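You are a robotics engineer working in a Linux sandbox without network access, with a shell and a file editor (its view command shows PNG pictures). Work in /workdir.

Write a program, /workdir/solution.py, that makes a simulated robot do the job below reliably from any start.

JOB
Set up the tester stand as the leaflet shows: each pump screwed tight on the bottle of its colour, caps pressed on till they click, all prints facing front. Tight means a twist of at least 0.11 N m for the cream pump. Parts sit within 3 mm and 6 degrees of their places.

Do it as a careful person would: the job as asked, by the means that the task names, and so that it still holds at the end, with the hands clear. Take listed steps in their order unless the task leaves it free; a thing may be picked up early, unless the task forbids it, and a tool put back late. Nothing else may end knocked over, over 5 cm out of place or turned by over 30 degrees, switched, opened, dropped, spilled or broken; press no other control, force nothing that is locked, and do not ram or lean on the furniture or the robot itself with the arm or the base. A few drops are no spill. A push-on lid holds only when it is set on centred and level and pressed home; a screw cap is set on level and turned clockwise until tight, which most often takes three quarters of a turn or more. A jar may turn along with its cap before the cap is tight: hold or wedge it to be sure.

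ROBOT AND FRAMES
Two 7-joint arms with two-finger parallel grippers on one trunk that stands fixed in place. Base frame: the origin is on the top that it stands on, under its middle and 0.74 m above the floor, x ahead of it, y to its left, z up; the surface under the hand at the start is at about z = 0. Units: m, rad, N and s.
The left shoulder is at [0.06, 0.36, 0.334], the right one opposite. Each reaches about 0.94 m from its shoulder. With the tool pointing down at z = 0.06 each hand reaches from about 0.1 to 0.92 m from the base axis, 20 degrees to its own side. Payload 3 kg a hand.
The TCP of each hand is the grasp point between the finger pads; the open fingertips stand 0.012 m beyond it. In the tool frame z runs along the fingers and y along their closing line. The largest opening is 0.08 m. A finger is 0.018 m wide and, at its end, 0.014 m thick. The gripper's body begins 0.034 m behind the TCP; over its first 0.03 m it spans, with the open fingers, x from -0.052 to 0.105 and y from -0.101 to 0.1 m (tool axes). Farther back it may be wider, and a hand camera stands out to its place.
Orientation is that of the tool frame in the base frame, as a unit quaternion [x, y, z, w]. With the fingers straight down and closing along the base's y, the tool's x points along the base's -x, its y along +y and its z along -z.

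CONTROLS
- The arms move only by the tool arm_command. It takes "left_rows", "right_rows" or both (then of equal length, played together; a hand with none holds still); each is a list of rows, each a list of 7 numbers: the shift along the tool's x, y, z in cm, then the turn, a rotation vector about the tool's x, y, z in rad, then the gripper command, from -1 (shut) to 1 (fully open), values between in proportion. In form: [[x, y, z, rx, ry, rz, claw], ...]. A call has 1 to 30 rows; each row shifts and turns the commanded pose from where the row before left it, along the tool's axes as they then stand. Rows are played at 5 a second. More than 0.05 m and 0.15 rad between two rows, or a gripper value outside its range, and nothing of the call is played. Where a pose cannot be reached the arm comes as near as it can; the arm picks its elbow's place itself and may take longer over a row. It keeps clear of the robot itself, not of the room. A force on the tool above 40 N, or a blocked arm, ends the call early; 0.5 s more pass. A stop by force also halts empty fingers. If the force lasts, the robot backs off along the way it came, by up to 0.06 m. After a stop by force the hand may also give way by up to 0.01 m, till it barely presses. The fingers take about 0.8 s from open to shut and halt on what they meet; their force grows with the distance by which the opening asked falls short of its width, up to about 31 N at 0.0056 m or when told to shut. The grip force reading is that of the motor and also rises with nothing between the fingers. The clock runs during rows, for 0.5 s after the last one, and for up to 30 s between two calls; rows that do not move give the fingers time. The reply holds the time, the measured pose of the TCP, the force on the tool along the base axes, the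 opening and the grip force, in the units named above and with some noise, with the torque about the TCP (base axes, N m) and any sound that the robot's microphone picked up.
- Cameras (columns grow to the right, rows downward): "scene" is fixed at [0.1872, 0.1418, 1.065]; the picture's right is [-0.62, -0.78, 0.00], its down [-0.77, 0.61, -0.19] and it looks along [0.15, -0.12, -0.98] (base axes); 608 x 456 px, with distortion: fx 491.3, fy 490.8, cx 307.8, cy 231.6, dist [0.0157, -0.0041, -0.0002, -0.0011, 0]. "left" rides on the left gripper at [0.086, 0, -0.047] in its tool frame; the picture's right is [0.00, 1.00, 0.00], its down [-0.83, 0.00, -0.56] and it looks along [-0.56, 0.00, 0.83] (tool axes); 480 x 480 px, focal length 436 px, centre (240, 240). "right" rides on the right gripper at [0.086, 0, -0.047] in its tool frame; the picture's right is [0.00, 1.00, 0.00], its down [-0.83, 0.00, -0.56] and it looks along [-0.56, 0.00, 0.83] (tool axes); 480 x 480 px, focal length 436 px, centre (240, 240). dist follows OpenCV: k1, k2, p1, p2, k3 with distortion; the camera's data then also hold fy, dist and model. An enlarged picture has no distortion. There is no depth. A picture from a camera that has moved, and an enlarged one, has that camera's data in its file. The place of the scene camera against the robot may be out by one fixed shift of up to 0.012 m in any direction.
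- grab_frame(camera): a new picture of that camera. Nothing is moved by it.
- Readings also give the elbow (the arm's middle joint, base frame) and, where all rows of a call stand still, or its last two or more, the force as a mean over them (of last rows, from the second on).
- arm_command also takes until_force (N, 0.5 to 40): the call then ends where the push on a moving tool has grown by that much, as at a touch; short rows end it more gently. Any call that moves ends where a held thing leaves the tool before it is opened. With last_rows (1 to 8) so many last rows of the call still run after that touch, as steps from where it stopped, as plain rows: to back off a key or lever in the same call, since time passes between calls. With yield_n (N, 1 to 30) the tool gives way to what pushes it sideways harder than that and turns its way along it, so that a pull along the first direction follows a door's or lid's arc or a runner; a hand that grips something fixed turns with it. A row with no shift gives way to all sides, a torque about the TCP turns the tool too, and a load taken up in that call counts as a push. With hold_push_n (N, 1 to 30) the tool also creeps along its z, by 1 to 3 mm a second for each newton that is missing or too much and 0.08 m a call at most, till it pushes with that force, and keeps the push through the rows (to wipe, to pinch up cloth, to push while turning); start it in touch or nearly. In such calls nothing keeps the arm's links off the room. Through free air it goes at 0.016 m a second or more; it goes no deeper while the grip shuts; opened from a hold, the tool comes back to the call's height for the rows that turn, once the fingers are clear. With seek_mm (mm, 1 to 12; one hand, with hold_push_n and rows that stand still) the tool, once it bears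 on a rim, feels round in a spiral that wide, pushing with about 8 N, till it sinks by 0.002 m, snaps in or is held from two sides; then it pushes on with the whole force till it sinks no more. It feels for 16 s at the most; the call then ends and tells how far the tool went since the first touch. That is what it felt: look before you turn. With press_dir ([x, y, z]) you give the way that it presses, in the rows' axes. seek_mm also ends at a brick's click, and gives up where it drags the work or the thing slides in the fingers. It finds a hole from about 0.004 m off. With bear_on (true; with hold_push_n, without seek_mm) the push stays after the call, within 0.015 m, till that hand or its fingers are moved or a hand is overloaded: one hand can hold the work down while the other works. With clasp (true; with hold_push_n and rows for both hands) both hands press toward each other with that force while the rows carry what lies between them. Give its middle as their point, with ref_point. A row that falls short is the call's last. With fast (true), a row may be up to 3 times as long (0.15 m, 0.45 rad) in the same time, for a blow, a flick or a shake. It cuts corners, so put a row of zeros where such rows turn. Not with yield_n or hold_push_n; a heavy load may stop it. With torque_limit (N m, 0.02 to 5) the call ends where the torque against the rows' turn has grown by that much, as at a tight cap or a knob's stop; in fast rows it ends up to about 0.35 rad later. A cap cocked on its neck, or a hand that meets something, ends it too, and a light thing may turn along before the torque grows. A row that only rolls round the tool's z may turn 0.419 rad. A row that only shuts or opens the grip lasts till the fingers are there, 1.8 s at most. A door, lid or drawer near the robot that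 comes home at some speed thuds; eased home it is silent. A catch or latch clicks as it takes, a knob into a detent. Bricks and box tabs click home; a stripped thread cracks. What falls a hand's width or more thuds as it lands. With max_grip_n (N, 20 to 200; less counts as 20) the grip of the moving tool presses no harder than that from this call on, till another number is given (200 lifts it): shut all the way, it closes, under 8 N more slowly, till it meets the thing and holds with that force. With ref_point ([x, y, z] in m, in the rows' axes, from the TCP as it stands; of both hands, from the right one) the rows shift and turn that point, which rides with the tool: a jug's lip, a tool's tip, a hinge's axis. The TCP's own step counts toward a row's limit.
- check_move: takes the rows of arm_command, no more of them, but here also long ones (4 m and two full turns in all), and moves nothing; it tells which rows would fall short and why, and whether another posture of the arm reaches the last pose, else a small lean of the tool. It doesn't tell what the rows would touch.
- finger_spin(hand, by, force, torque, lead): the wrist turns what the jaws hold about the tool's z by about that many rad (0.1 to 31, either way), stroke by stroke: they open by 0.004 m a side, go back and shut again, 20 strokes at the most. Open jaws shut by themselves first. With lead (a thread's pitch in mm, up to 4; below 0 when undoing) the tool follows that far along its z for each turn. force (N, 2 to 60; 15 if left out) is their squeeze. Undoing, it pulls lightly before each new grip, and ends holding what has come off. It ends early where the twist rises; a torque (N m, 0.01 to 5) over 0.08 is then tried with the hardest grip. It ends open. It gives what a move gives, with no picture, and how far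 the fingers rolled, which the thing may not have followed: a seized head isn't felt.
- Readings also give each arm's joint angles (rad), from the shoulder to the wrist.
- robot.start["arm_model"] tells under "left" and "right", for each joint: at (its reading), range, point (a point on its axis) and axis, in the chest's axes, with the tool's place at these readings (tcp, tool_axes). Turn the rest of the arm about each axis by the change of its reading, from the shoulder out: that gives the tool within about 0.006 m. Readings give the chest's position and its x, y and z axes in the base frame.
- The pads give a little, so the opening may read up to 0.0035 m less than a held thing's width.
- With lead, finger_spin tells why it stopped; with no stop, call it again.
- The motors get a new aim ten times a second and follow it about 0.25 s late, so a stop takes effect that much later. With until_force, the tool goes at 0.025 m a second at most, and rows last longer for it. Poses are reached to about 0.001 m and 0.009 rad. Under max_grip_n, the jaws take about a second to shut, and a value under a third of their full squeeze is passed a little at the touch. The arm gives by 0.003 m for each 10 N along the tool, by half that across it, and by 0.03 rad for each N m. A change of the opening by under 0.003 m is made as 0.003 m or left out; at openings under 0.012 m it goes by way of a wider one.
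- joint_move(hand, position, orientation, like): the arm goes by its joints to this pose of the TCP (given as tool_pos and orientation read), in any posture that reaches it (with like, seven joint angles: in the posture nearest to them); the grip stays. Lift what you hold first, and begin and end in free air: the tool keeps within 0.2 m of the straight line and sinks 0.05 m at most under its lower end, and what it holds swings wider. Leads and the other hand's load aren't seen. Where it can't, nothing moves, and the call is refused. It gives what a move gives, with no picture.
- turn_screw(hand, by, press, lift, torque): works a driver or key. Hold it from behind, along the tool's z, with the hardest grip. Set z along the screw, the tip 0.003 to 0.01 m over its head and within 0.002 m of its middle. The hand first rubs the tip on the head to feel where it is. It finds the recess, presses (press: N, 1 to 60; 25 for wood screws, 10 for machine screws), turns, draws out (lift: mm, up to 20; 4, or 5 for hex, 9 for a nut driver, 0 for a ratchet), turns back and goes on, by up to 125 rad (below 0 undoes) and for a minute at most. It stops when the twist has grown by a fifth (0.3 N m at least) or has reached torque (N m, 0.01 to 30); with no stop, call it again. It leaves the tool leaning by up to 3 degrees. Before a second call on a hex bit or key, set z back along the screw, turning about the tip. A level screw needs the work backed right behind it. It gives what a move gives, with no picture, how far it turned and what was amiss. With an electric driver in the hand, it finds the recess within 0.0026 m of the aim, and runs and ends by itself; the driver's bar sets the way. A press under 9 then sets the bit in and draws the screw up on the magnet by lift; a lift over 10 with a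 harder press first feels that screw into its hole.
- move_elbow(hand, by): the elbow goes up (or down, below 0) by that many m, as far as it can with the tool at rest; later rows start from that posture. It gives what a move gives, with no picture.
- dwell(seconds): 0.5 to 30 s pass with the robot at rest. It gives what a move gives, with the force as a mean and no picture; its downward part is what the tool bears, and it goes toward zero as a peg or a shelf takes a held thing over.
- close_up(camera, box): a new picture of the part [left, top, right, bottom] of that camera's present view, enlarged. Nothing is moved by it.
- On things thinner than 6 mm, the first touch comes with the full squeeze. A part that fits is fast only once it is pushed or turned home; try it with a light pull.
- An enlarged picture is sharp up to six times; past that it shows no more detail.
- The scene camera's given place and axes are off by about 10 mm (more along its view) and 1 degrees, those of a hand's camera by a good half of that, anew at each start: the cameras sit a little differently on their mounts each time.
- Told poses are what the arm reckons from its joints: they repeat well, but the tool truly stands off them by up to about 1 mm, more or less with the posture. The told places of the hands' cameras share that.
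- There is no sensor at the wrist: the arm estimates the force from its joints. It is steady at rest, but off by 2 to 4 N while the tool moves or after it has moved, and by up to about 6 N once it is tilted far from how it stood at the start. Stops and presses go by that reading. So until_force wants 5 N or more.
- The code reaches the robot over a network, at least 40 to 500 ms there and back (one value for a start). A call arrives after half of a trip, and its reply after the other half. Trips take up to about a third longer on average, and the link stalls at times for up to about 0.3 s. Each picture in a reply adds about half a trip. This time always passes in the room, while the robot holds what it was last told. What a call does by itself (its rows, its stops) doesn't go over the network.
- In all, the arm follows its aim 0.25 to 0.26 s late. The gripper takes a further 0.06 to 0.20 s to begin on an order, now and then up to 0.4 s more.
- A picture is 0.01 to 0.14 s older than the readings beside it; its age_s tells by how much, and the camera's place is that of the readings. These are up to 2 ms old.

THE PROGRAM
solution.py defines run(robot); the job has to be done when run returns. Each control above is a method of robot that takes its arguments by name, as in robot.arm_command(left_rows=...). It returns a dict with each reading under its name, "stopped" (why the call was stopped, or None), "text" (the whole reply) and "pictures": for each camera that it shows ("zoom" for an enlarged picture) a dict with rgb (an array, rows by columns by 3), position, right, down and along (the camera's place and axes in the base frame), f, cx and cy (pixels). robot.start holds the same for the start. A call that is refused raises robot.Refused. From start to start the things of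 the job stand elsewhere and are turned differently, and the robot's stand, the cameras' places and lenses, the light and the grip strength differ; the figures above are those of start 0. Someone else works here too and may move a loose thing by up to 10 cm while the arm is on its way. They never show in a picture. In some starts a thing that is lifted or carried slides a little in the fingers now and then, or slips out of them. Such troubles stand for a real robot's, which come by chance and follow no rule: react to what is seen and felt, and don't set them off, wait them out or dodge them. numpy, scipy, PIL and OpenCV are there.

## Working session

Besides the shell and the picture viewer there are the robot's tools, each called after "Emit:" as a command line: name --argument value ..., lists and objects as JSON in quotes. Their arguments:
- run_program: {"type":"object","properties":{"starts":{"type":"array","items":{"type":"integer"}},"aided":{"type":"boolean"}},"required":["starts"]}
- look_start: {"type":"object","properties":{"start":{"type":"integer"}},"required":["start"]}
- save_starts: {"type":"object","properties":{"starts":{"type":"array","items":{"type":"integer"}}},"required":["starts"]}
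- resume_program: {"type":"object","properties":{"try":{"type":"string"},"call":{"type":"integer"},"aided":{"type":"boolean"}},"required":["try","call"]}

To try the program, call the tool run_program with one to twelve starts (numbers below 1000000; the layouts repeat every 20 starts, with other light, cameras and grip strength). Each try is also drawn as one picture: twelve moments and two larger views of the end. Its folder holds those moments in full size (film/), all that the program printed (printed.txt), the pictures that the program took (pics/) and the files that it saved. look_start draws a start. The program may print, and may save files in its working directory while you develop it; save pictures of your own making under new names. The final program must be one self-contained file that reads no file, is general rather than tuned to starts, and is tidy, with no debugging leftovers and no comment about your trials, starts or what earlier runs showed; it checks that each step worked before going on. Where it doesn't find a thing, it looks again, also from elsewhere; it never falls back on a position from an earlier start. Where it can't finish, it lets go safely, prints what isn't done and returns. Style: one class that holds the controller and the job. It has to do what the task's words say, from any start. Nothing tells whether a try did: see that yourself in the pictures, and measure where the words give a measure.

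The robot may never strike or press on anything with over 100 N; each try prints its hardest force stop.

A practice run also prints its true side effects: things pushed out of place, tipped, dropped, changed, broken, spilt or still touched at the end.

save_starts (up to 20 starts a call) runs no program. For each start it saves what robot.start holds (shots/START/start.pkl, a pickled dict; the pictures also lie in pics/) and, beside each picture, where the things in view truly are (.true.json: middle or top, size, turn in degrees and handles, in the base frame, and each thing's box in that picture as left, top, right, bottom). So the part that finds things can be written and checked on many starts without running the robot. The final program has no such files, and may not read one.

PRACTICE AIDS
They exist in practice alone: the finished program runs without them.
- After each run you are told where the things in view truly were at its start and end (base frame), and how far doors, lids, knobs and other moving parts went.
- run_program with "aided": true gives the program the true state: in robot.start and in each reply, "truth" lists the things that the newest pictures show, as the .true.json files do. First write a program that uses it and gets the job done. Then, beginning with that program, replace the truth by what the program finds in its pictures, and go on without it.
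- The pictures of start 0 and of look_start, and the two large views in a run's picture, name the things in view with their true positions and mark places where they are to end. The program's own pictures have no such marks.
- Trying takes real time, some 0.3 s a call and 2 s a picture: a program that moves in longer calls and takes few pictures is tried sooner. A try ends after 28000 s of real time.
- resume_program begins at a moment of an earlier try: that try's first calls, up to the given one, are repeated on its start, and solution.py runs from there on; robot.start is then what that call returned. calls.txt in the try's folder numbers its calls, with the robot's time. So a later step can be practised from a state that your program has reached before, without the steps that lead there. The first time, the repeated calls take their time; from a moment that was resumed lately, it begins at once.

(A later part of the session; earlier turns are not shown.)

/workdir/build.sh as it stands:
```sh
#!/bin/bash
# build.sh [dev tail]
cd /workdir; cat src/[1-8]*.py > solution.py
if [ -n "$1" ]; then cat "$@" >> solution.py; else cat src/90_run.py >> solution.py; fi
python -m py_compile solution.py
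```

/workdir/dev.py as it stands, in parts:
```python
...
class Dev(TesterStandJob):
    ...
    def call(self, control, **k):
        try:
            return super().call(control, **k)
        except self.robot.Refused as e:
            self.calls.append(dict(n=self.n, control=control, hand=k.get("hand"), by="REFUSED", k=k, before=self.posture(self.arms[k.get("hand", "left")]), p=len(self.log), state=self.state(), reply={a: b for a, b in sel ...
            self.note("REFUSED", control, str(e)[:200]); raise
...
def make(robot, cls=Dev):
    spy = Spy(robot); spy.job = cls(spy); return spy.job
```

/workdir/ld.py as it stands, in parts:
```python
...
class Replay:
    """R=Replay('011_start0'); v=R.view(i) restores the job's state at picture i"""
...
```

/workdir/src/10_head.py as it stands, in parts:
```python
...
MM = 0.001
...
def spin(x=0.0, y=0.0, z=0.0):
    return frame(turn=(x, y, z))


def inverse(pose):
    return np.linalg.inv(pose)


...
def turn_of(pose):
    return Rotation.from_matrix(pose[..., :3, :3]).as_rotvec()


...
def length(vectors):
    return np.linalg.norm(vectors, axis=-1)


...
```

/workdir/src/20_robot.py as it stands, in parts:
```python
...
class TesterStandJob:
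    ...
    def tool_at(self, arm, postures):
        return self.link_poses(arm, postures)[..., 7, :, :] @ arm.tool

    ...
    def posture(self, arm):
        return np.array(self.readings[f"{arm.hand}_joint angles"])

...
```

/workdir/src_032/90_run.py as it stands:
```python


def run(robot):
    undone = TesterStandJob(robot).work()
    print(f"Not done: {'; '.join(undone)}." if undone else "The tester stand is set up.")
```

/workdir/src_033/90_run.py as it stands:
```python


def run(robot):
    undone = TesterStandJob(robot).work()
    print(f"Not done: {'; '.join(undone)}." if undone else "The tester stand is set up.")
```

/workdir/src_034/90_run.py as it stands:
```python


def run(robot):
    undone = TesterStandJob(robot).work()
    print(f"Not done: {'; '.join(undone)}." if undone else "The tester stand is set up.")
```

```bash
cd /workdir && cat > t96.py <<'EOF'
from ld import *
np.set_printoptions(precision=2)
for run in '017_start18 027_start2032 032_start2061 032_start2069 032_start2079 033_start2081 033_start2095 033_start2097 039_start2120 039_start2121'.split():
    R=Replay(run); j=R.j
    for c in R.d['calls']:
        if c['by']!='REFUSED' and c['control']=='joint_move' and c['reply']['stopped']:
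            a,b,e=c['before'],np.array(c['k']['like']),np.array(c['reply'][c['hand']+'_joint angles']); arm=j.arms[c['hand']]
            t=(e-a)@(b-a)/((b-a)@(b-a)); dev=e-a-t*(b-a)
            T=j.tool_at(arm,np.linspace(a,b,201)); E=j.tool_at(arm,e); d=length(T[:,:3,3]-E[:3,3]); r=length(turn_of(inverse(E)@T)); k=(d+.15*r).argmin()
            print(run,c['n'],f"t {t:.2f} tool t {k/200:.2f} off {d[k]/MM:.0f} mm {r[k]:.2f} rad")
            if abs(dev).max()>.1: print('    a',a,'\n    b',b,'\n    frac',(e-a)/(b-a),'\n    dev',dev, T[0,:3,3],T[100,:3,3],T[-1,:3,3],E[:3,3])
EOF
timeout 550 python t96.py
```

```text
017_start18 385 t 0.96 tool t 0.86 off 1 mm 0.05 rad
027_start2032 104 t 0.58 tool t 0.61 off 1 mm 0.05 rad
032_start2061 510 t 0.17 tool t 0.17 off 1 mm 0.00 rad
032_start2069 512 t 0.07 tool t 0.17 off 1 mm 0.18 rad
    a [ 0.57 -0.99 -1.14  2.74 -0.95  1.19  0.97] 
    b [ 0.27 -0.71 -0.19  2.69 -1.7   0.4   0.97] 
    frac [-0.12  0.51  0.15  1.98 -0.04 -0.   15.34] 
    dev [ 0.05  0.12  0.08 -0.11  0.08  0.05 -0.08] [ 0.36 -0.54  0.23] [ 0.47 -0.51  0.39] [ 0.51 -0.32  0.46] [ 0.4  -0.55  0.28]
032_start2069 621 t 0.99 tool t 0.99 off 0 mm 0.00 rad
032_start2079 136 t 0.58 tool t 0.58 off 1 mm 0.00 rad
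032_start2079 177 t 0.59 tool t 0.66 off 1 mm 0.32 rad
    a [-0.68  0.08 -0.05  2.51  0.61  1.2   0.43] 
    b [ 0.03 -0.3   0.    2.2   0.    1.24 -1.05] 
    frac [0.65 0.58 2.86 0.78 1.11 1.86 0.47] 
    dev [ 0.05  0.    0.11 -0.06 -0.32  0.05  0.17] [0.38 0.52 0.16] [0.47 0.46 0.26] [0.52 0.34 0.41] [0.49 0.43 0.3 ]
032_start2079 197 t 1.00 tool t 1.00 off 1 mm 0.00 rad
033_start2081 329 t 0.57 tool t 0.59 off 1 mm 0.09 rad
    a [ 1.22  0.24 -1.52  2.44  0.83  1.2  -2.37] 
    b [ 1.21 -0.09 -0.58  2.4   0.08  1.24 -2.89] 
    frac [-14.3    0.82   0.49  -0.34   0.73  -1.85   0.41] 
    dev [ 0.13 -0.08 -0.08  0.04 -0.12 -0.09  0.08] [ 0.48 -0.4   0.19] [ 0.43 -0.23  0.18] [ 0.36 -0.11  0.23] [ 0.42 -0.21  0.19]
033_start2095 681 t 0.11 tool t 0.12 off 1 mm 0.01 rad
033_start2095 699 t 0.92 tool t 0.85 off 0 mm 0.03 rad
033_start2095 739 t 0.76 tool t 0.55 off 2 mm 0.19 rad
    a [-0.48  0.18  1.22  2.65 -0.96  0.45  0.89] 
    b [-1.41  0.71  1.53  2.8  -2.29 -0.33  0.83] 
    frac [  0.56   0.47   0.93   0.13   1.02   0.43 -10.63] 
    dev [ 0.18 -0.15  0.06 -0.09 -0.36  0.25  0.66] [0.36 0.06 0.13] [0.34 0.06 0.15] [0.28 0.11 0.24] [0.34 0.06 0.16]
033_start2097 146 t 0.58 tool t 0.61 off 1 mm 0.68 rad
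    a [ 1.78 -0.09 -1.36  2.63  0.17  0.83  0.96] 
    b [ 0.1   0.3  -0.48  2.06  0.4   1.59 -2.93] 
    frac [ 0.57 -0.54  0.52 -0.22  0.38 -0.51  0.65] 
    dev [ 0.01 -0.44 -0.05  0.45 -0.04 -0.82 -0.29] [0.38 0.18 0.14] [0.47 0.32 0.19] [0.48 0.45 0.21] [0.48 0.35 0.2 ]
033_start2097 913 t 1.00 tool t 1.00 off 1 mm 0.00 rad
039_start2120 118 t 0.88 tool t 0.99 off 1 mm 0.00 rad
    a [-0.24 -0.16  0.16  2.82 -0.17  0.6   1.02] 
    b [-0.5   0.01  0.36  2.83 -0.8   0.12  1.01] 
    frac [0.32 1.   0.12 0.59 0.98 0.99 1.51] 
    dev [ 0.15  0.02 -0.15 -0.   -0.06 -0.05 -0.  ] [0.4  0.4  0.14] [0.43 0.4  0.13] [0.45 0.37 0.12] [0.45 0.37 0.12]
039_start2121 464 t 0.61 tool t 0.59 off 76 mm 0.35 rad
    a [-0.51 -0.85  0.85  2.9   0.72  1.02 -0.65] 
    b [-0.72  0.14  0.74  2.82  2.73 -0.24  0.31] 
    frac [ 0.64  0.64 -0.09  1.06  0.62  0.44  0.86] 
    dev [-0.01  0.03  0.08 -0.03  0.01  0.21  0.23] [ 0.36 -0.29  0.23] [ 0.44 -0.34  0.19] [ 0.26 -0.39  0.08] [ 0.45 -0.3   0.16]
```

```bash
cd /workdir && sed -i '$d' t96.py && cat >> t96.py <<'EOF'
            k=d.argmin(); print('      to start %.2f to goal %.2f; path pose to start %.2f to goal %.2f; nearest orientation t %.2f off %.2f'%(r[0],r[-1],length(turn_of(inverse(T[k])@T[0])),length(turn_of(inverse(T[k])@T[-1])),r.argmin()/200,r.min()), turn_of(inverse(T[k])@E), turn_of(inverse(T[k])@T[-1]), turn_of(inverse(T[k])@T[0]))
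EOF
timeout 550 python t96.py
```

```text
017_start18 385 t 0.96 tool t 0.86 off 1 mm 0.05 rad
      to start 0.56 to goal 0.08; path pose to start 0.54 to goal 0.11; nearest orientation t 0.91 off 0.04 [ 0.01 -0.05  0.  ] [-0.01 -0.09 -0.06] [0.1  0.27 0.45]
027_start2032 104 t 0.58 tool t 0.61 off 1 mm 0.05 rad
      to start 0.37 to goal 0.23; path pose to start 0.38 to goal 0.23; nearest orientation t 0.61 off 0.05 [ 0.01 -0.04 -0.02] [-0.16 -0.14  0.09] [ 0.29  0.12 -0.2 ]
032_start2061 510 t 0.17 tool t 0.17 off 1 mm 0.00 rad
      to start 0.23 to goal 1.11; path pose to start 0.22 to goal 1.11; nearest orientation t 0.17 off 0.00 [0. 0. 0.] [0.01 0.   1.11] [-0.    0.   -0.22]
032_start2069 512 t 0.07 tool t 0.17 off 1 mm 0.18 rad
      to start 0.20 to goal 1.53; path pose to start 0.30 to goal 1.44; nearest orientation t 0.09 off 0.12 [ 0.07  0.16 -0.03] [ 0.02 -1.01 -1.02] [-0.03  0.28  0.1 ]
032_start2069 621 t 0.99 tool t 0.99 off 0 mm 0.00 rad
      to start 0.00 to goal 0.00; path pose to start 0.00 to goal 0.00; nearest orientation t 0.99 off 0.00 [-0.  0. -0.] [ 0.  0. -0.] [ 0.  0. -0.]
032_start2079 136 t 0.58 tool t 0.58 off 1 mm 0.00 rad
      to start 1.96 to goal 1.39; path pose to start 1.94 to goal 1.40; nearest orientation t 0.58 off 0.00 [-0.    0.    0.02] [-0.   0.   1.4] [-0.01  0.   -1.94]
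032_start2079 177 t 0.59 tool t 0.66 off 1 mm 0.32 rad
      to start 1.80 to goal 0.95; path pose to start 1.79 to goal 0.91; nearest orientation t 0.66 off 0.32 [-0.26  0.15 -0.09] [-0.3   0.02  0.86] [ 0.58  0.24 -1.68]
032_start2079 197 t 1.00 tool t 1.00 off 1 mm 0.00 rad
      to start 1.37 to goal 0.00; path pose to start 1.37 to goal 0.00; nearest orientation t 1.00 off 0.00 [-0.  0.  0.] [-0.  0.  0.] [-0.46  0.69 -1.1 ]
033_start2081 329 t 0.57 tool t 0.59 off 1 mm 0.09 rad
      to start 1.17 to goal 0.80; path pose to start 1.15 to goal 0.81; nearest orientation t 0.60 off 0.09 [-0.01  0.09  0.01] [-0.35  0.16 -0.71] [ 0.57 -0.11  0.99]
033_start2095 681 t 0.11 tool t 0.12 off 1 mm 0.01 rad
      to start 0.13 to goal 0.82; path pose to start 0.12 to goal 0.84; nearest orientation t 0.13 off 0.01 [-0.01  0.01  0.01] [-0.24  0.19  0.78] [ 0.03 -0.03 -0.11]
033_start2095 699 t 0.92 tool t 0.85 off 0 mm 0.03 rad
      to start 0.88 to goal 0.14; path pose to start 0.88 to goal 0.15; nearest orientation t 0.86 off 0.03 [ 0.03 -0.01  0.01] [0.03 0.05 0.14] [-0.09 -0.27 -0.83]
033_start2095 739 t 0.76 tool t 0.55 off 2 mm 0.19 rad
      to start 0.70 to goal 0.57; path pose to start 0.66 to goal 0.60; nearest orientation t 0.57 off 0.19 [-0.14 -0.08  0.1 ] [ 0.24 -0.41  0.37] [-0.41  0.39 -0.34]
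033_start2097 146 t 0.58 tool t 0.61 off 1 mm 0.68 rad
      to start 2.06 to goal 1.18; path pose to start 1.86 to goal 1.29; nearest orientation t 0.67 off 0.67 [-0.58 -0.3   0.2 ] [ 0.02 -0.33  1.24] [-0.22 -0.1  -1.85]
033_start2097 913 t 1.00 tool t 1.00 off 1 mm 0.00 rad
      to start 0.54 to goal 0.00; path pose to start 0.54 to goal 0.00; nearest orientation t 1.00 off 0.00 [-0. -0. -0.] [-0. -0. -0.] [-0.07  0.46 -0.28]
039_start2120 118 t 0.88 tool t 0.99 off 1 mm 0.00 rad
      to start 0.65 to goal 0.01; path pose to start 0.66 to goal 0.00; nearest orientation t 0.99 off 0.00 [-0.  0. -0.] [ 0. -0. -0.] [-0.21  0.27 -0.57]
039_start2121 464 t 0.61 tool t 0.59 off 76 mm 0.35 rad
      to start 2.19 to goal 1.41; path pose to start 1.42 to goal 2.12; nearest orientation t 0.64 off 0.30 [-0.07  0.1   0.83] [ 0.36 -0.59  2.01] [ 0.48  0.39 -1.28]
```

```bash
cd /workdir && sed -i '$d' t96.py && cat >> t96.py <<'EOF'
            k=d.argmin()
            if r[k]>.08:
                tv=turn_of(inverse(T[0])@T[-1]); S=np.array([T[0]@spin(*tv*u) for u in np.linspace(0,1,101)]); rs=length(turn_of(inverse(E)@S))
                print('      z start',T[0,:3,2],'path',T[k,:3,2],'END',E[:3,2],'goal',T[-1,:3,2],'slerp',rs.argmin(),rs.min().round(2))
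EOF
timeout 550 python t96.py | grep -B1 "z start"
```

```text
032_start2069 512 t 0.07 tool t 0.17 off 1 mm 0.18 rad
      z start [ 0.    0.01 -1.  ] path [ 0.19 -0.2  -0.96] END [ 0.02 -0.16 -0.99] goal [ 0.9  -0.23 -0.38] slerp 10 0.09
--
032_start2079 177 t 0.59 tool t 0.66 off 1 mm 0.32 rad
      z start [ 0.01 -0.7  -0.71] path [-0.16 -0.24 -0.96] END [-0.26  0.05 -0.96] goal [-0.  0. -1.] slerp 66 0.28
--
033_start2081 329 t 0.57 tool t 0.59 off 1 mm 0.09 rad
      z start [-0.1   0.56 -0.82] path [-0.52  0.2  -0.83] END [-0.46  0.16 -0.88] goal [-0.4  -0.15 -0.91] slerp 59 0.06
--
033_start2095 739 t 0.76 tool t 0.55 off 2 mm 0.19 rad
      z start [ 0.24  0.05 -0.97] path [ 0.15 -0.49 -0.86] END [ 0.31 -0.49 -0.82] goal [-0.   -0.82 -0.57] slerp 55 0.1
033_start2097 146 t 0.58 tool t 0.61 off 1 mm 0.68 rad
      z start [-0.34 -0.08 -0.94] path [-0.46 -0.23 -0.86] END [ 0.17 -0.33 -0.93] goal [-0.5  -0.5  -0.71] slerp 65 0.5
--
039_start2121 464 t 0.61 tool t 0.59 off 76 mm 0.35 rad
      z start [ 0. -0. -1.] path [ 0.45  0.3  -0.84] END [ 0.49  0.4  -0.78] goal [ 0. -0. -1.] slerp 100 1.41
```

```bash
cd /workdir && cat > r_t.py <<'EOF'
def run(robot):
    j = make(robot); arm = j.arms["right"]
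    a = np.array([-0.51, -0.853, 0.85, 2.896, 0.723, 1.025, -0.648]); b = np.array([-0.7159, 0.14, 0.7354, 2.8195, 2.7319, -0.237, 0.3123])
    def go(q):
        T = j.tool_at(arm, q); t = j.readings["time"]
        try:
            r = j.call("joint_move", hand="right", position=T[:3, 3].tolist(), orientation=Rotation.from_matrix(T[:3, :3]).as_quat().tolist(), like=q.tolist())
            print(f"{r['time'] - t:.1f}", j.posture(arm) - q, r["stopped"])
        except Exception as e: print(e, j.posture(arm))
    go(a); go(b); print(j.reply["text"][:1500]); go(a)
EOF
./build.sh dev.py r_t.py
```

```text
(no output)
```

Emit:
run_program --starts '[2121]' --aided true

```text
start 2121: the program ran to its end; ended at 10 s after 3 calls; force stops 0; side effects: none; picture: runs/040_start2121/film.png
truly, at the start (base frame, m): hand cream bottle middle [0.248, 0.05, 0.048], turned -46.0 degrees; hand cream bottle middle [0.22, 0.168, 0.048], turned -124.0 degrees; hand cream bottle middle [0.32, 0.057, 0.048], turned -74.0 degrees; poster card middle [0.478, 0.057, 0.098], turned -122.0 degrees; price block middle [0.3, -0.382, 0.013], turned 6.0 degrees; cream pump middle [0.552, -0.479, 0.064], turned -71.0 degrees; dust cap middle [0.366, -0.499, 0.015], turned -60.0 degrees; cream pump middle [0.516, -0.375, 0.064], turned -71.0 degrees; dust cap middle [0.339, -0.556, 0.015], turned -98.0 degrees; cream pump middle [0.534, -0.427, 0.064], turned -71.0 degrees; dust cap middle [0.267, -0.619, 0.015], turned 138.0 degrees; leaflet middle [0.684, -0.2, 0.273], turned -90.0 degrees; pump rack middle [0.534, -0.427, 0.037], turned -71.0 degrees; card rest middle [0.478, 0.057, 0.016], turned -122.0 degrees
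truly, at the end (base frame, m): hand cream bottle middle [0.248, 0.05, 0.048], turned -46.0 degrees; hand cream bottle middle [0.22, 0.168, 0.048], turned -124.0 degrees; hand cream bottle middle [0.32, 0.057, 0.048], turned -74.0 degrees; poster card middle [0.478, 0.057, 0.098], turned -122.0 degrees; price block middle [0.3, -0.382, 0.013], turned 6.0 degrees; cream pump middle [0.552, -0.479, 0.064], turned -71.0 degrees; dust cap middle [0.366, -0.499, 0.015], turned -60.0 degrees; cream pump middle [0.516, -0.375, 0.064], turned -71.0 degrees; dust cap middle [0.339, -0.556, 0.015], turned -98.0 degrees; cream pump middle [0.534, -0.427, 0.064], turned -71.0 degrees; dust cap middle [0.267, -0.619, 0.015], turned 138.0 degrees; leaflet middle [0.684, -0.2, 0.273], turned -90.0 degrees; pump rack middle [0.534, -0.427, 0.037], turned -71.0 degrees; card rest middle [0.478, 0.057, 0.016], turned -122.0 degrees
2.1 [ 0.044  0.031 -0.045  0.005 -0.048 -0.027  0.039] None
3.9 [-0.0211  0.001   0.0206 -0.0005 -0.0039 -0.004   0.0067] None
time: 6.0
left_tool_pos: [0.5494, -0.1063, 0.3512]
left_orientation: [0.0, 1.0, 0.0, 0.0]
left_contact_force: [1.4, -1.5, 0.7]
left_torque: [0.1, 0.04, -0.07]
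left_gripper_width: 0.0801
left_grasp_force: 0.0
left_joint angles: [0.728, 0.393, 0.042, 1.482, -0.017, 1.267, 0.771]
left_elbow: [0.2051, 0.2258, 0.594]
right_tool_pos: [0.2578, -0.3867, 0.076]
right_orientation: [0.999, 0.05, -0.001, -0.001]
right_contact_force: [0.7, 0.1, -0.2]
right_torque: [-0.1, 0.07, 0.03]
right_gripper_width: 0.0801
right_grasp_force: 0.1
right_joint angles: [-0.737, 0.141, 0.756, 2.819, 2.728, -0.241, 0.319]
right_elbow: [0.1749, -0.3882, 0.6376]
chest position: [-0.0, -0.0, 0.3341]
chest axes: [[1.0, 0.0, 0.0], [0.0, 1.0, 0.0], [0.0, 0.0, 1.0]]
3.8 [ 0.047  0.026 -0.045  0.01  -0.039 -0.032  0.027] None
```

View /workdir/runs/040_start2121/film.png

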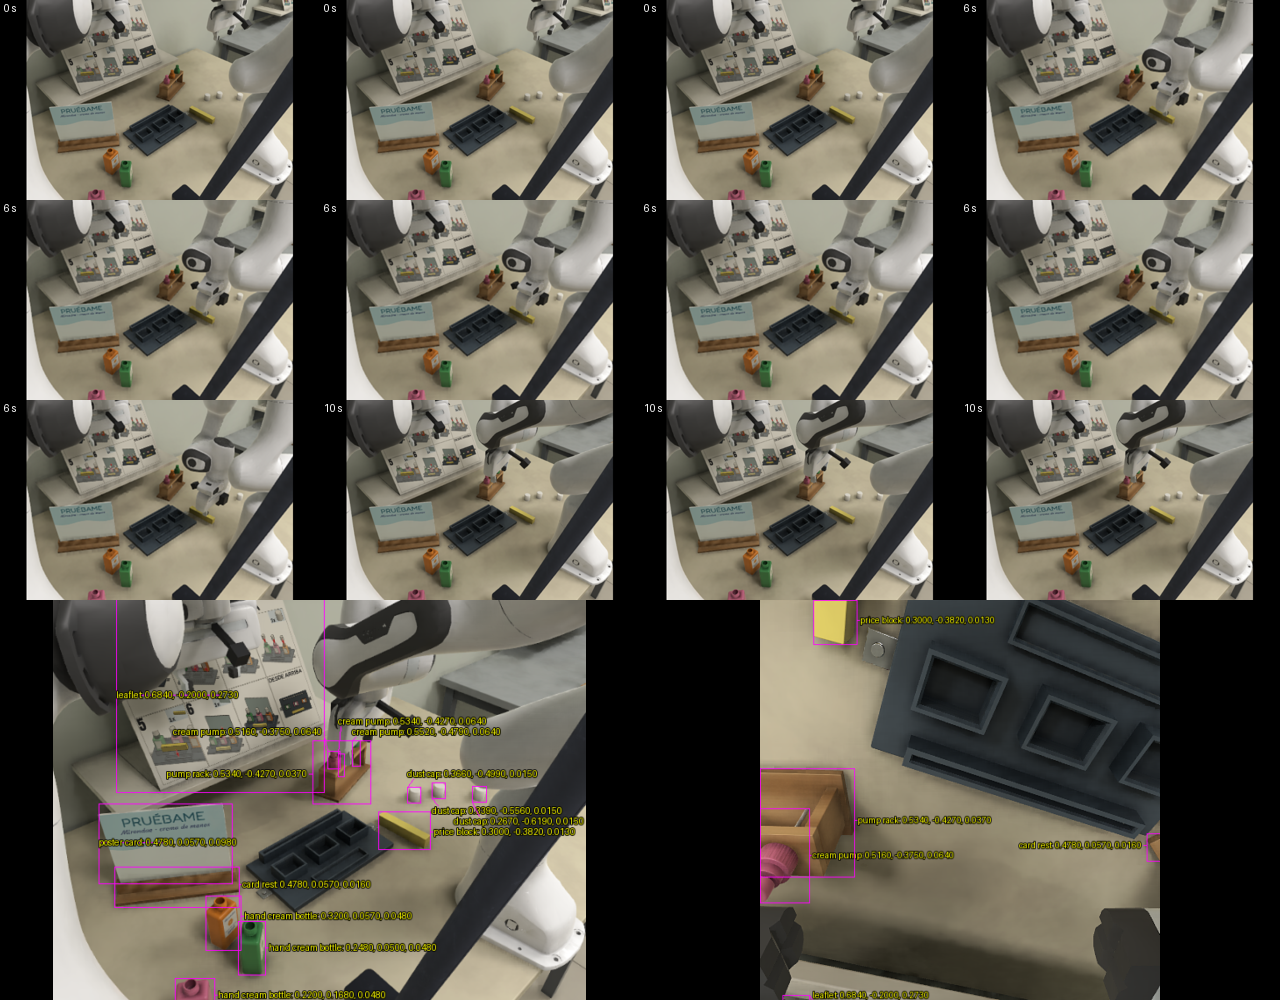

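```bash
cd /workdir && ls && wc -l src/* && cat build.sh && cat r_full.py && grep -n "    def \|^def \|^class " src/*.py | awk -F: '{printf "%s:%s:%s\n",$1,$2,$3}' | sed 's/src\///' | cut -c1-110
```

```text
__pycache__
base_dev.py
bfaces.pkl
build.sh
col.py
crops.py
dev.py
e1.py
e2.py
ed.py
ev.py
faces.pkl
fit0.npy
fitstand.py
ih.py
jm.pkl
kin_dev.py
ld.py
lg.py
lp.py
meas.py
mkres.py
mont.py
notes.txt
o1.txt
o2.txt
pics
pv.py
r_card.py
r_chaos.py
r_cling.py
r_drag.py
r_drop.py
r_full.py
r_go.py
r_pano.py
r_shelf.py
r_survey.py
r_t.py
res_tmp.py
room.py
routes.pkl
runs
rv.py
shots
shp.py
shp1.py
shp2.py
shp3.py
solution.py
solution_024.py
solution_031.py
src
src_017
src_019
src_020
src_027
src_032
src_033
src_034
start0
survey.py
t.py
t1.py
t10.py
t11.py
t12.py
t13.py
t14.py
t15.py
t16.py
t17.py
t18.py
t19.py
t2.py
t20.py
t21.py
t22.py
t23.py
t24.py
t25.py
t26.py
t27.py
t28.py
t29.py
t3.py
t30.py
t31.py
t32.py
t33.py
t34.py
t35.py
t36.py
t37.py
t38.py
t39.py
t4.py
t40.py
t41.py
t42.py
t43.py
t44.py
t45.py
t46.py
t47.py
t48.py
t49.py
t5.py
t50.py
t6.py
t60.py
t61.py
t62.py
t62_0.pkl
t62_1.pkl
t63.py
t7.py
t70.py
t71.py
t72.py
t73.py
t74.py
t75.py
t8.py
t80.py
t81.py
t82.py
t83.py
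t84.py
t85.py
t86.py
t87.py
t88.py
t89.py
t9.py
t90.py
t91.py
t92.py
t93.py
t94.py
t95.pkl
t95.py
t96.py
t_models.py
tk.py
vis.py
x1.py
x2.py
xh.py
   297 src/10_head.py
   500 src/20_robot.py
   578 src/30_vision.py
   519 src/40_job.py
   244 src/50_steps.py
     5 src/90_run.py
  2143 total
#!/bin/bash
# build.sh [dev tail]
cd /workdir; cat src/[1-8]*.py > solution.py
if [ -n "$1" ]; then cat "$@" >> solution.py; else cat src/90_run.py >> solution.py; fi
python -m py_compile solution.py
def run(robot):
    j = make(robot)
    try:
        j.say("LEFT", j.work())
    except Exception:
        traceback.print_exc(file=sys.stdout)
    finally:
        j.save()
10_head.py:26:def frame(place=(0, 0, 0), turn=(0, 0, 0))
10_head.py:34:def shift(x=0.0, y=0.0, z=0.0)
10_head.py:38:def spin(x=0.0, y=0.0, z=0.0)
10_head.py:42:def inverse(pose)
10_head.py:46:def apply(pose, points)
10_head.py:50:def turn_of(pose)
10_head.py:54:def yaw_of(pose)
10_head.py:58:def tilt_of(pose)
10_head.py:62:def upright(pose)
10_head.py:66:def upper_side(pose)
10_head.py:72:def length(vectors)
10_head.py:76:def unit(vectors)
10_head.py:80:def ramp(value, low, high)
10_head.py:84:def raised(rise, step, height)
10_head.py:89:def grid(xs, ys, zs, radius=0.0)
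10_head.py:94:def box(half_x, half_y, low, high, x=0.0, y=0.0)
10_head.py:99:def rounded(corners, radius)
10_head.py:107:def circle(radius, z, count=32)
10_head.py:112:def drum(radius, low, high, bevel=0.0)
10_head.py:118:def rim(corners)
10_head.py:124:def strokes(loop, facing, step=5, closed=True)
10_head.py:134:def shape(hulls, boxes, lines=(), rests=(UP,), turns=1, shades=(), patches=None, twins=())
10_head.py:149:def resting(model, up)
10_head.py:156:def stand_shape()
10_head.py:171:def about(axis, angles)
10_head.py:177:def turned(rotations, vectors)
10_head.py:181:def undone(rotations)
10_head.py:185:def angle_about(axis, source, target)
10_head.py:191:def two_angles(outer, inner, source, target, sign)
10_head.py:200:def pointing(yaw, pitch=0.0)
10_head.py:206:def tip_depth(lean)
10_head.py:211:def touching(yaw, pitch)
10_head.py:271:def handling(grips, pitches, clear, hover, rim, spare, rests_at=0, aim=0, ahead=0)
20_robot.py:3:class Setback(Exception)
20_robot.py:7:class NoWay(Setback)
20_robot.py:11:class TesterStandJob
20_robot.py:14:    def __init__(self, robot)
20_robot.py:36:    def add_thing(self, name, kind, colour)
20_robot.py:42:    def model_arm(self, hand)
20_robot.py:72:    def link_poses(arm, postures)
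20_robot.py:82:    def tool_at(self, arm, postures)
20_robot.py:86:    def postures_for(arm, pose)
20_robot.py:114:    def hand_balls(opening, load=None, grasp=None)
20_robot.py:126:    def arm_balls(self, arm, postures, carried)
20_robot.py:134:    def carried_by(self, arm)
20_robot.py:137:    def other(self, arm)
20_robot.py:142:    def room_gaps(self, centres, radii, skip=(), floor=-1.0, within=0.06)
20_robot.py:161:    def hand_gaps(self, poses, carried, skip=())
20_robot.py:169:    def clearance(self, arm, postures, carried, skip=(), partner=None)
20_robot.py:193:    def call(self, control, **arguments)
20_robot.py:211:    def lose(self, thing)
20_robot.py:217:    def tool(self, arm)
20_robot.py:221:    def posture(self, arm)
20_robot.py:224:    def width(self, arm)
20_robot.py:227:    def play(self, arm, steps, **options)
20_robot.py:237:    def steps_to(self, arm, pose, stride)
20_robot.py:244:    def glide(self, arm, pose, stride=0.01, touch=None)
20_robot.py:250:    def blocked(self, arm, pose, force=7)
20_robot.py:261:    def approach(self, arm, pose, thing=None)
20_robot.py:270:    def settle(self, arm, pose, point=np.zeros(3))
20_robot.py:280:    def set_fingers(self, arm, opening)
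20_robot.py:284:    def rise(self, arm, height)
20_robot.py:289:    def strain(self, arm, postures)
20_robot.py:298:    def leeway(arm)
20_robot.py:302:    def best_posture(self, arm, poses, carried, skip=(), partner=None, extra=None)
20_robot.py:334:    def passable(self, arm, ends, margin)
20_robot.py:340:        def lean(postures)
20_robot.py:344:        def test(postures)
20_robot.py:351:    def advance(arm, start, goal, passable)
20_robot.py:362:    def waypoints(self, arm, start, goal, scatter)
20_robot.py:381:    def way_out(self, arm, end, passable)
20_robot.py:395:    def effort(self, arm, path)
20_robot.py:402:    def shortened(self, arm, path, passable)
20_robot.py:420:    def route(self, arm, goal)
20_robot.py:447:    def swing(self, arm, goal, depth=0)
20_robot.py:469:    def travel(self, arm, goal)
20_robot.py:484:    def parking(self, arm)
20_robot.py:495:    def take_turn(self, arm, posture)
30_vision.py:4:    def view_of(self, picture, camera)
30_vision.py:17:    def snapshot(self, camera)
30_vision.py:26:    def robot_depths(self, view)
30_vision.py:38:    def eye(self, view)
30_vision.py:41:    def project(self, view, points)
30_vision.py:50:    def point_at(self, view, pixels, height)
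30_vision.py:59:    def sample(image, pixels)
30_vision.py:67:    def chroma(rgb)
30_vision.py:74:    def balance(self, views)
30_vision.py:90:    def mask(self, view, colour)
30_vision.py:109:    def share(self, view, colour, pixels)
30_vision.py:112:    def tone(self, view, pixels)
30_vision.py:119:    def behind(eye, points, boxes, grow)
30_vision.py:128:    def visible(self, view, points, thing)
30_vision.py:142:    def in_front(self, view, pose, hull)
30_vision.py:150:    def outline(self, view, thing, pose, coloured=False)
30_vision.py:184:    def inner_lines(self, view, thing, pose)
30_vision.py:196:    def crossings(pixels, normals, steps)
30_vision.py:201:    def colour_steps(self, view, colour, pixels, normals, reach)
30_vision.py:212:    def sharp_edges(self, view, pixels, normals, reach)
30_vision.py:225:    def edge_errors(self, view, thing, pose, reach)
30_vision.py:247:    def fit(self, thing, views, pose, freedom, reaches, origin=None, calibrate=False)
30_vision.py:290:    def snugness(self, thing, views, pose, slack=0.0)
30_vision.py:298:    def refit(self, thing, views, freedom=(0.002, 0.002, 1e-6, 1e-6, 1e-6, 0.004))
30_vision.py:305:    def support(self, thing, views, pose, slack=0.002)
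30_vision.py:325:    def blobs(self, thing, view, height)
30_vision.py:344:    def guesses(self, thing, views, level)
30_vision.py:366:    def credit(self, thing, views, pose, slack=0.002)
30_vision.py:371:    def merit(self, thing, views, pose)
30_vision.py:375:    def refined(self, thing, views, pose, freedom=NEAR)
30_vision.py:383:    def has_room(self, thing, pose)
30_vision.py:389:    def best_views(self, thing, views, pose)
30_vision.py:393:    def locate(self, thing, views)
30_vision.py:415:    def confirm(self, thing, views)
30_vision.py:429:    def read_mark(self, thing, views)
30_vision.py:438:    def certainty(thing)
30_vision.py:441:    def mark_shows(self, thing, view, pose)
30_vision.py:468:    def viewpoint(self, arms, target, distance, headings=None, leans=(0, 20, 34), thing=None)
30_vision.py:489:    def look_at(self, target, distance, arms=None, **options)
30_vision.py:499:    def find_stand(self)
30_vision.py:520:    def furnish(self)
30_vision.py:532:    def calibrate(self, arm)
30_vision.py:558:    def missing(self)
30_vision.py:561:    def take_stock(self, views)
30_vision.py:567:    def survey(self, views=())
40_job.py:4:    def middle(self, thing)
40_job.py:7:    def gone(self, thing, views)
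40_job.py:11:    def search(self, thing, views=())
40_job.py:31:    def inspect(self, thing)
40_job.py:51:    def grip_width(thing, grasp)
40_job.py:55:    def across(thing)
40_job.py:60:    def grasps(self, thing, goal)
40_job.py:86:    def rough_grasps(self, thing)
40_job.py:113:    def carrying_height(self, thing, tool, loaded, over=STRAIGHT)
40_job.py:121:    def access(self, arm, thing, pose, grasp, spare, skip=(), taking=False)
40_job.py:155:    def way_in(self, thing, seat, base, arm, grasp)
40_job.py:158:    def plan(self, thing, onward, goal=UP)
40_job.py:180:    def rough_plan(self, thing, onward)
40_job.py:193:    def take(self, thing, arm, grasp, way)
40_job.py:211:    def grip(self, arm, thing, pose, grasp)
40_job.py:226:    def lift(self, arm, way)
40_job.py:235:    def side_view(self, arm)
40_job.py:245:    def measure_slide(self, arm, views)
40_job.py:260:    def measure_load(self, arm, base)
40_job.py:279:    def hover(self, arm, seat, base)
40_job.py:302:    def set_in(self, arm, seat, base)
40_job.py:317:    def clings(self, arm, thing)
40_job.py:323:    def let_go(self, arm, way)
40_job.py:339:    def set_down(self, arm, way)
40_job.py:354:    def imagining(self, poses)
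40_job.py:365:    def free_room(self, thing, poses)
40_job.py:375:    def free_spots(self, thing, rest)
40_job.py:385:    def quarter_turns(self, thing)
40_job.py:396:    def plan_move(self, thing, goal, onward, later, rough)
40_job.py:403:        def leads_on(index)
40_job.py:408:        def way_down(arm, grasp)
40_job.py:421:    def drag_ways(self, thing)
40_job.py:433:    def way_up(self, thing, touch)
40_job.py:442:    def drag_holds(self, thing)
40_job.py:456:    def plan_drag(self, thing)
40_job.py:475:    def drag(self, thing, arm, posture, poses)
40_job.py:495:    def relocate(self, thing, onward, later)
40_job.py:510:    def fetch(self, thing, onward)
50_steps.py:5:    def first_rest(thing)
50_steps.py:10:    def in_place(thing, pose, tilt=1.8)
50_steps.py:17:    def check_seat(self, thing, views, seat)
50_steps.py:34:    def straighten(self, card)
50_steps.py:49:    def install(self, thing, base, entry=np.eye(4))
50_steps.py:63:    def plan_press(self, cap)
50_steps.py:76:    def press_home(self, cap)
50_steps.py:95:    def plan_strokes(self, pump)
50_steps.py:107:            def lack(postures)
50_steps.py:119:    def tighten(self, pump)
50_steps.py:142:    def prepare(self, stand)
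50_steps.py:149:    def free_block(self, stand)
50_steps.py:164:    def review(self)
50_steps.py:172:    def steps(self)
50_steps.py:177:        def step(aim, name, stage, action, *details)
50_steps.py:197:    def back_out(self)
50_steps.py:205:    def put_back(self, keep=None)
50_steps.py:211:    def attempt(self, step)
50_steps.py:223:    def withdraw(self)
50_steps.py:235:    def work(self)
90_run.py:3:def run(robot)
```

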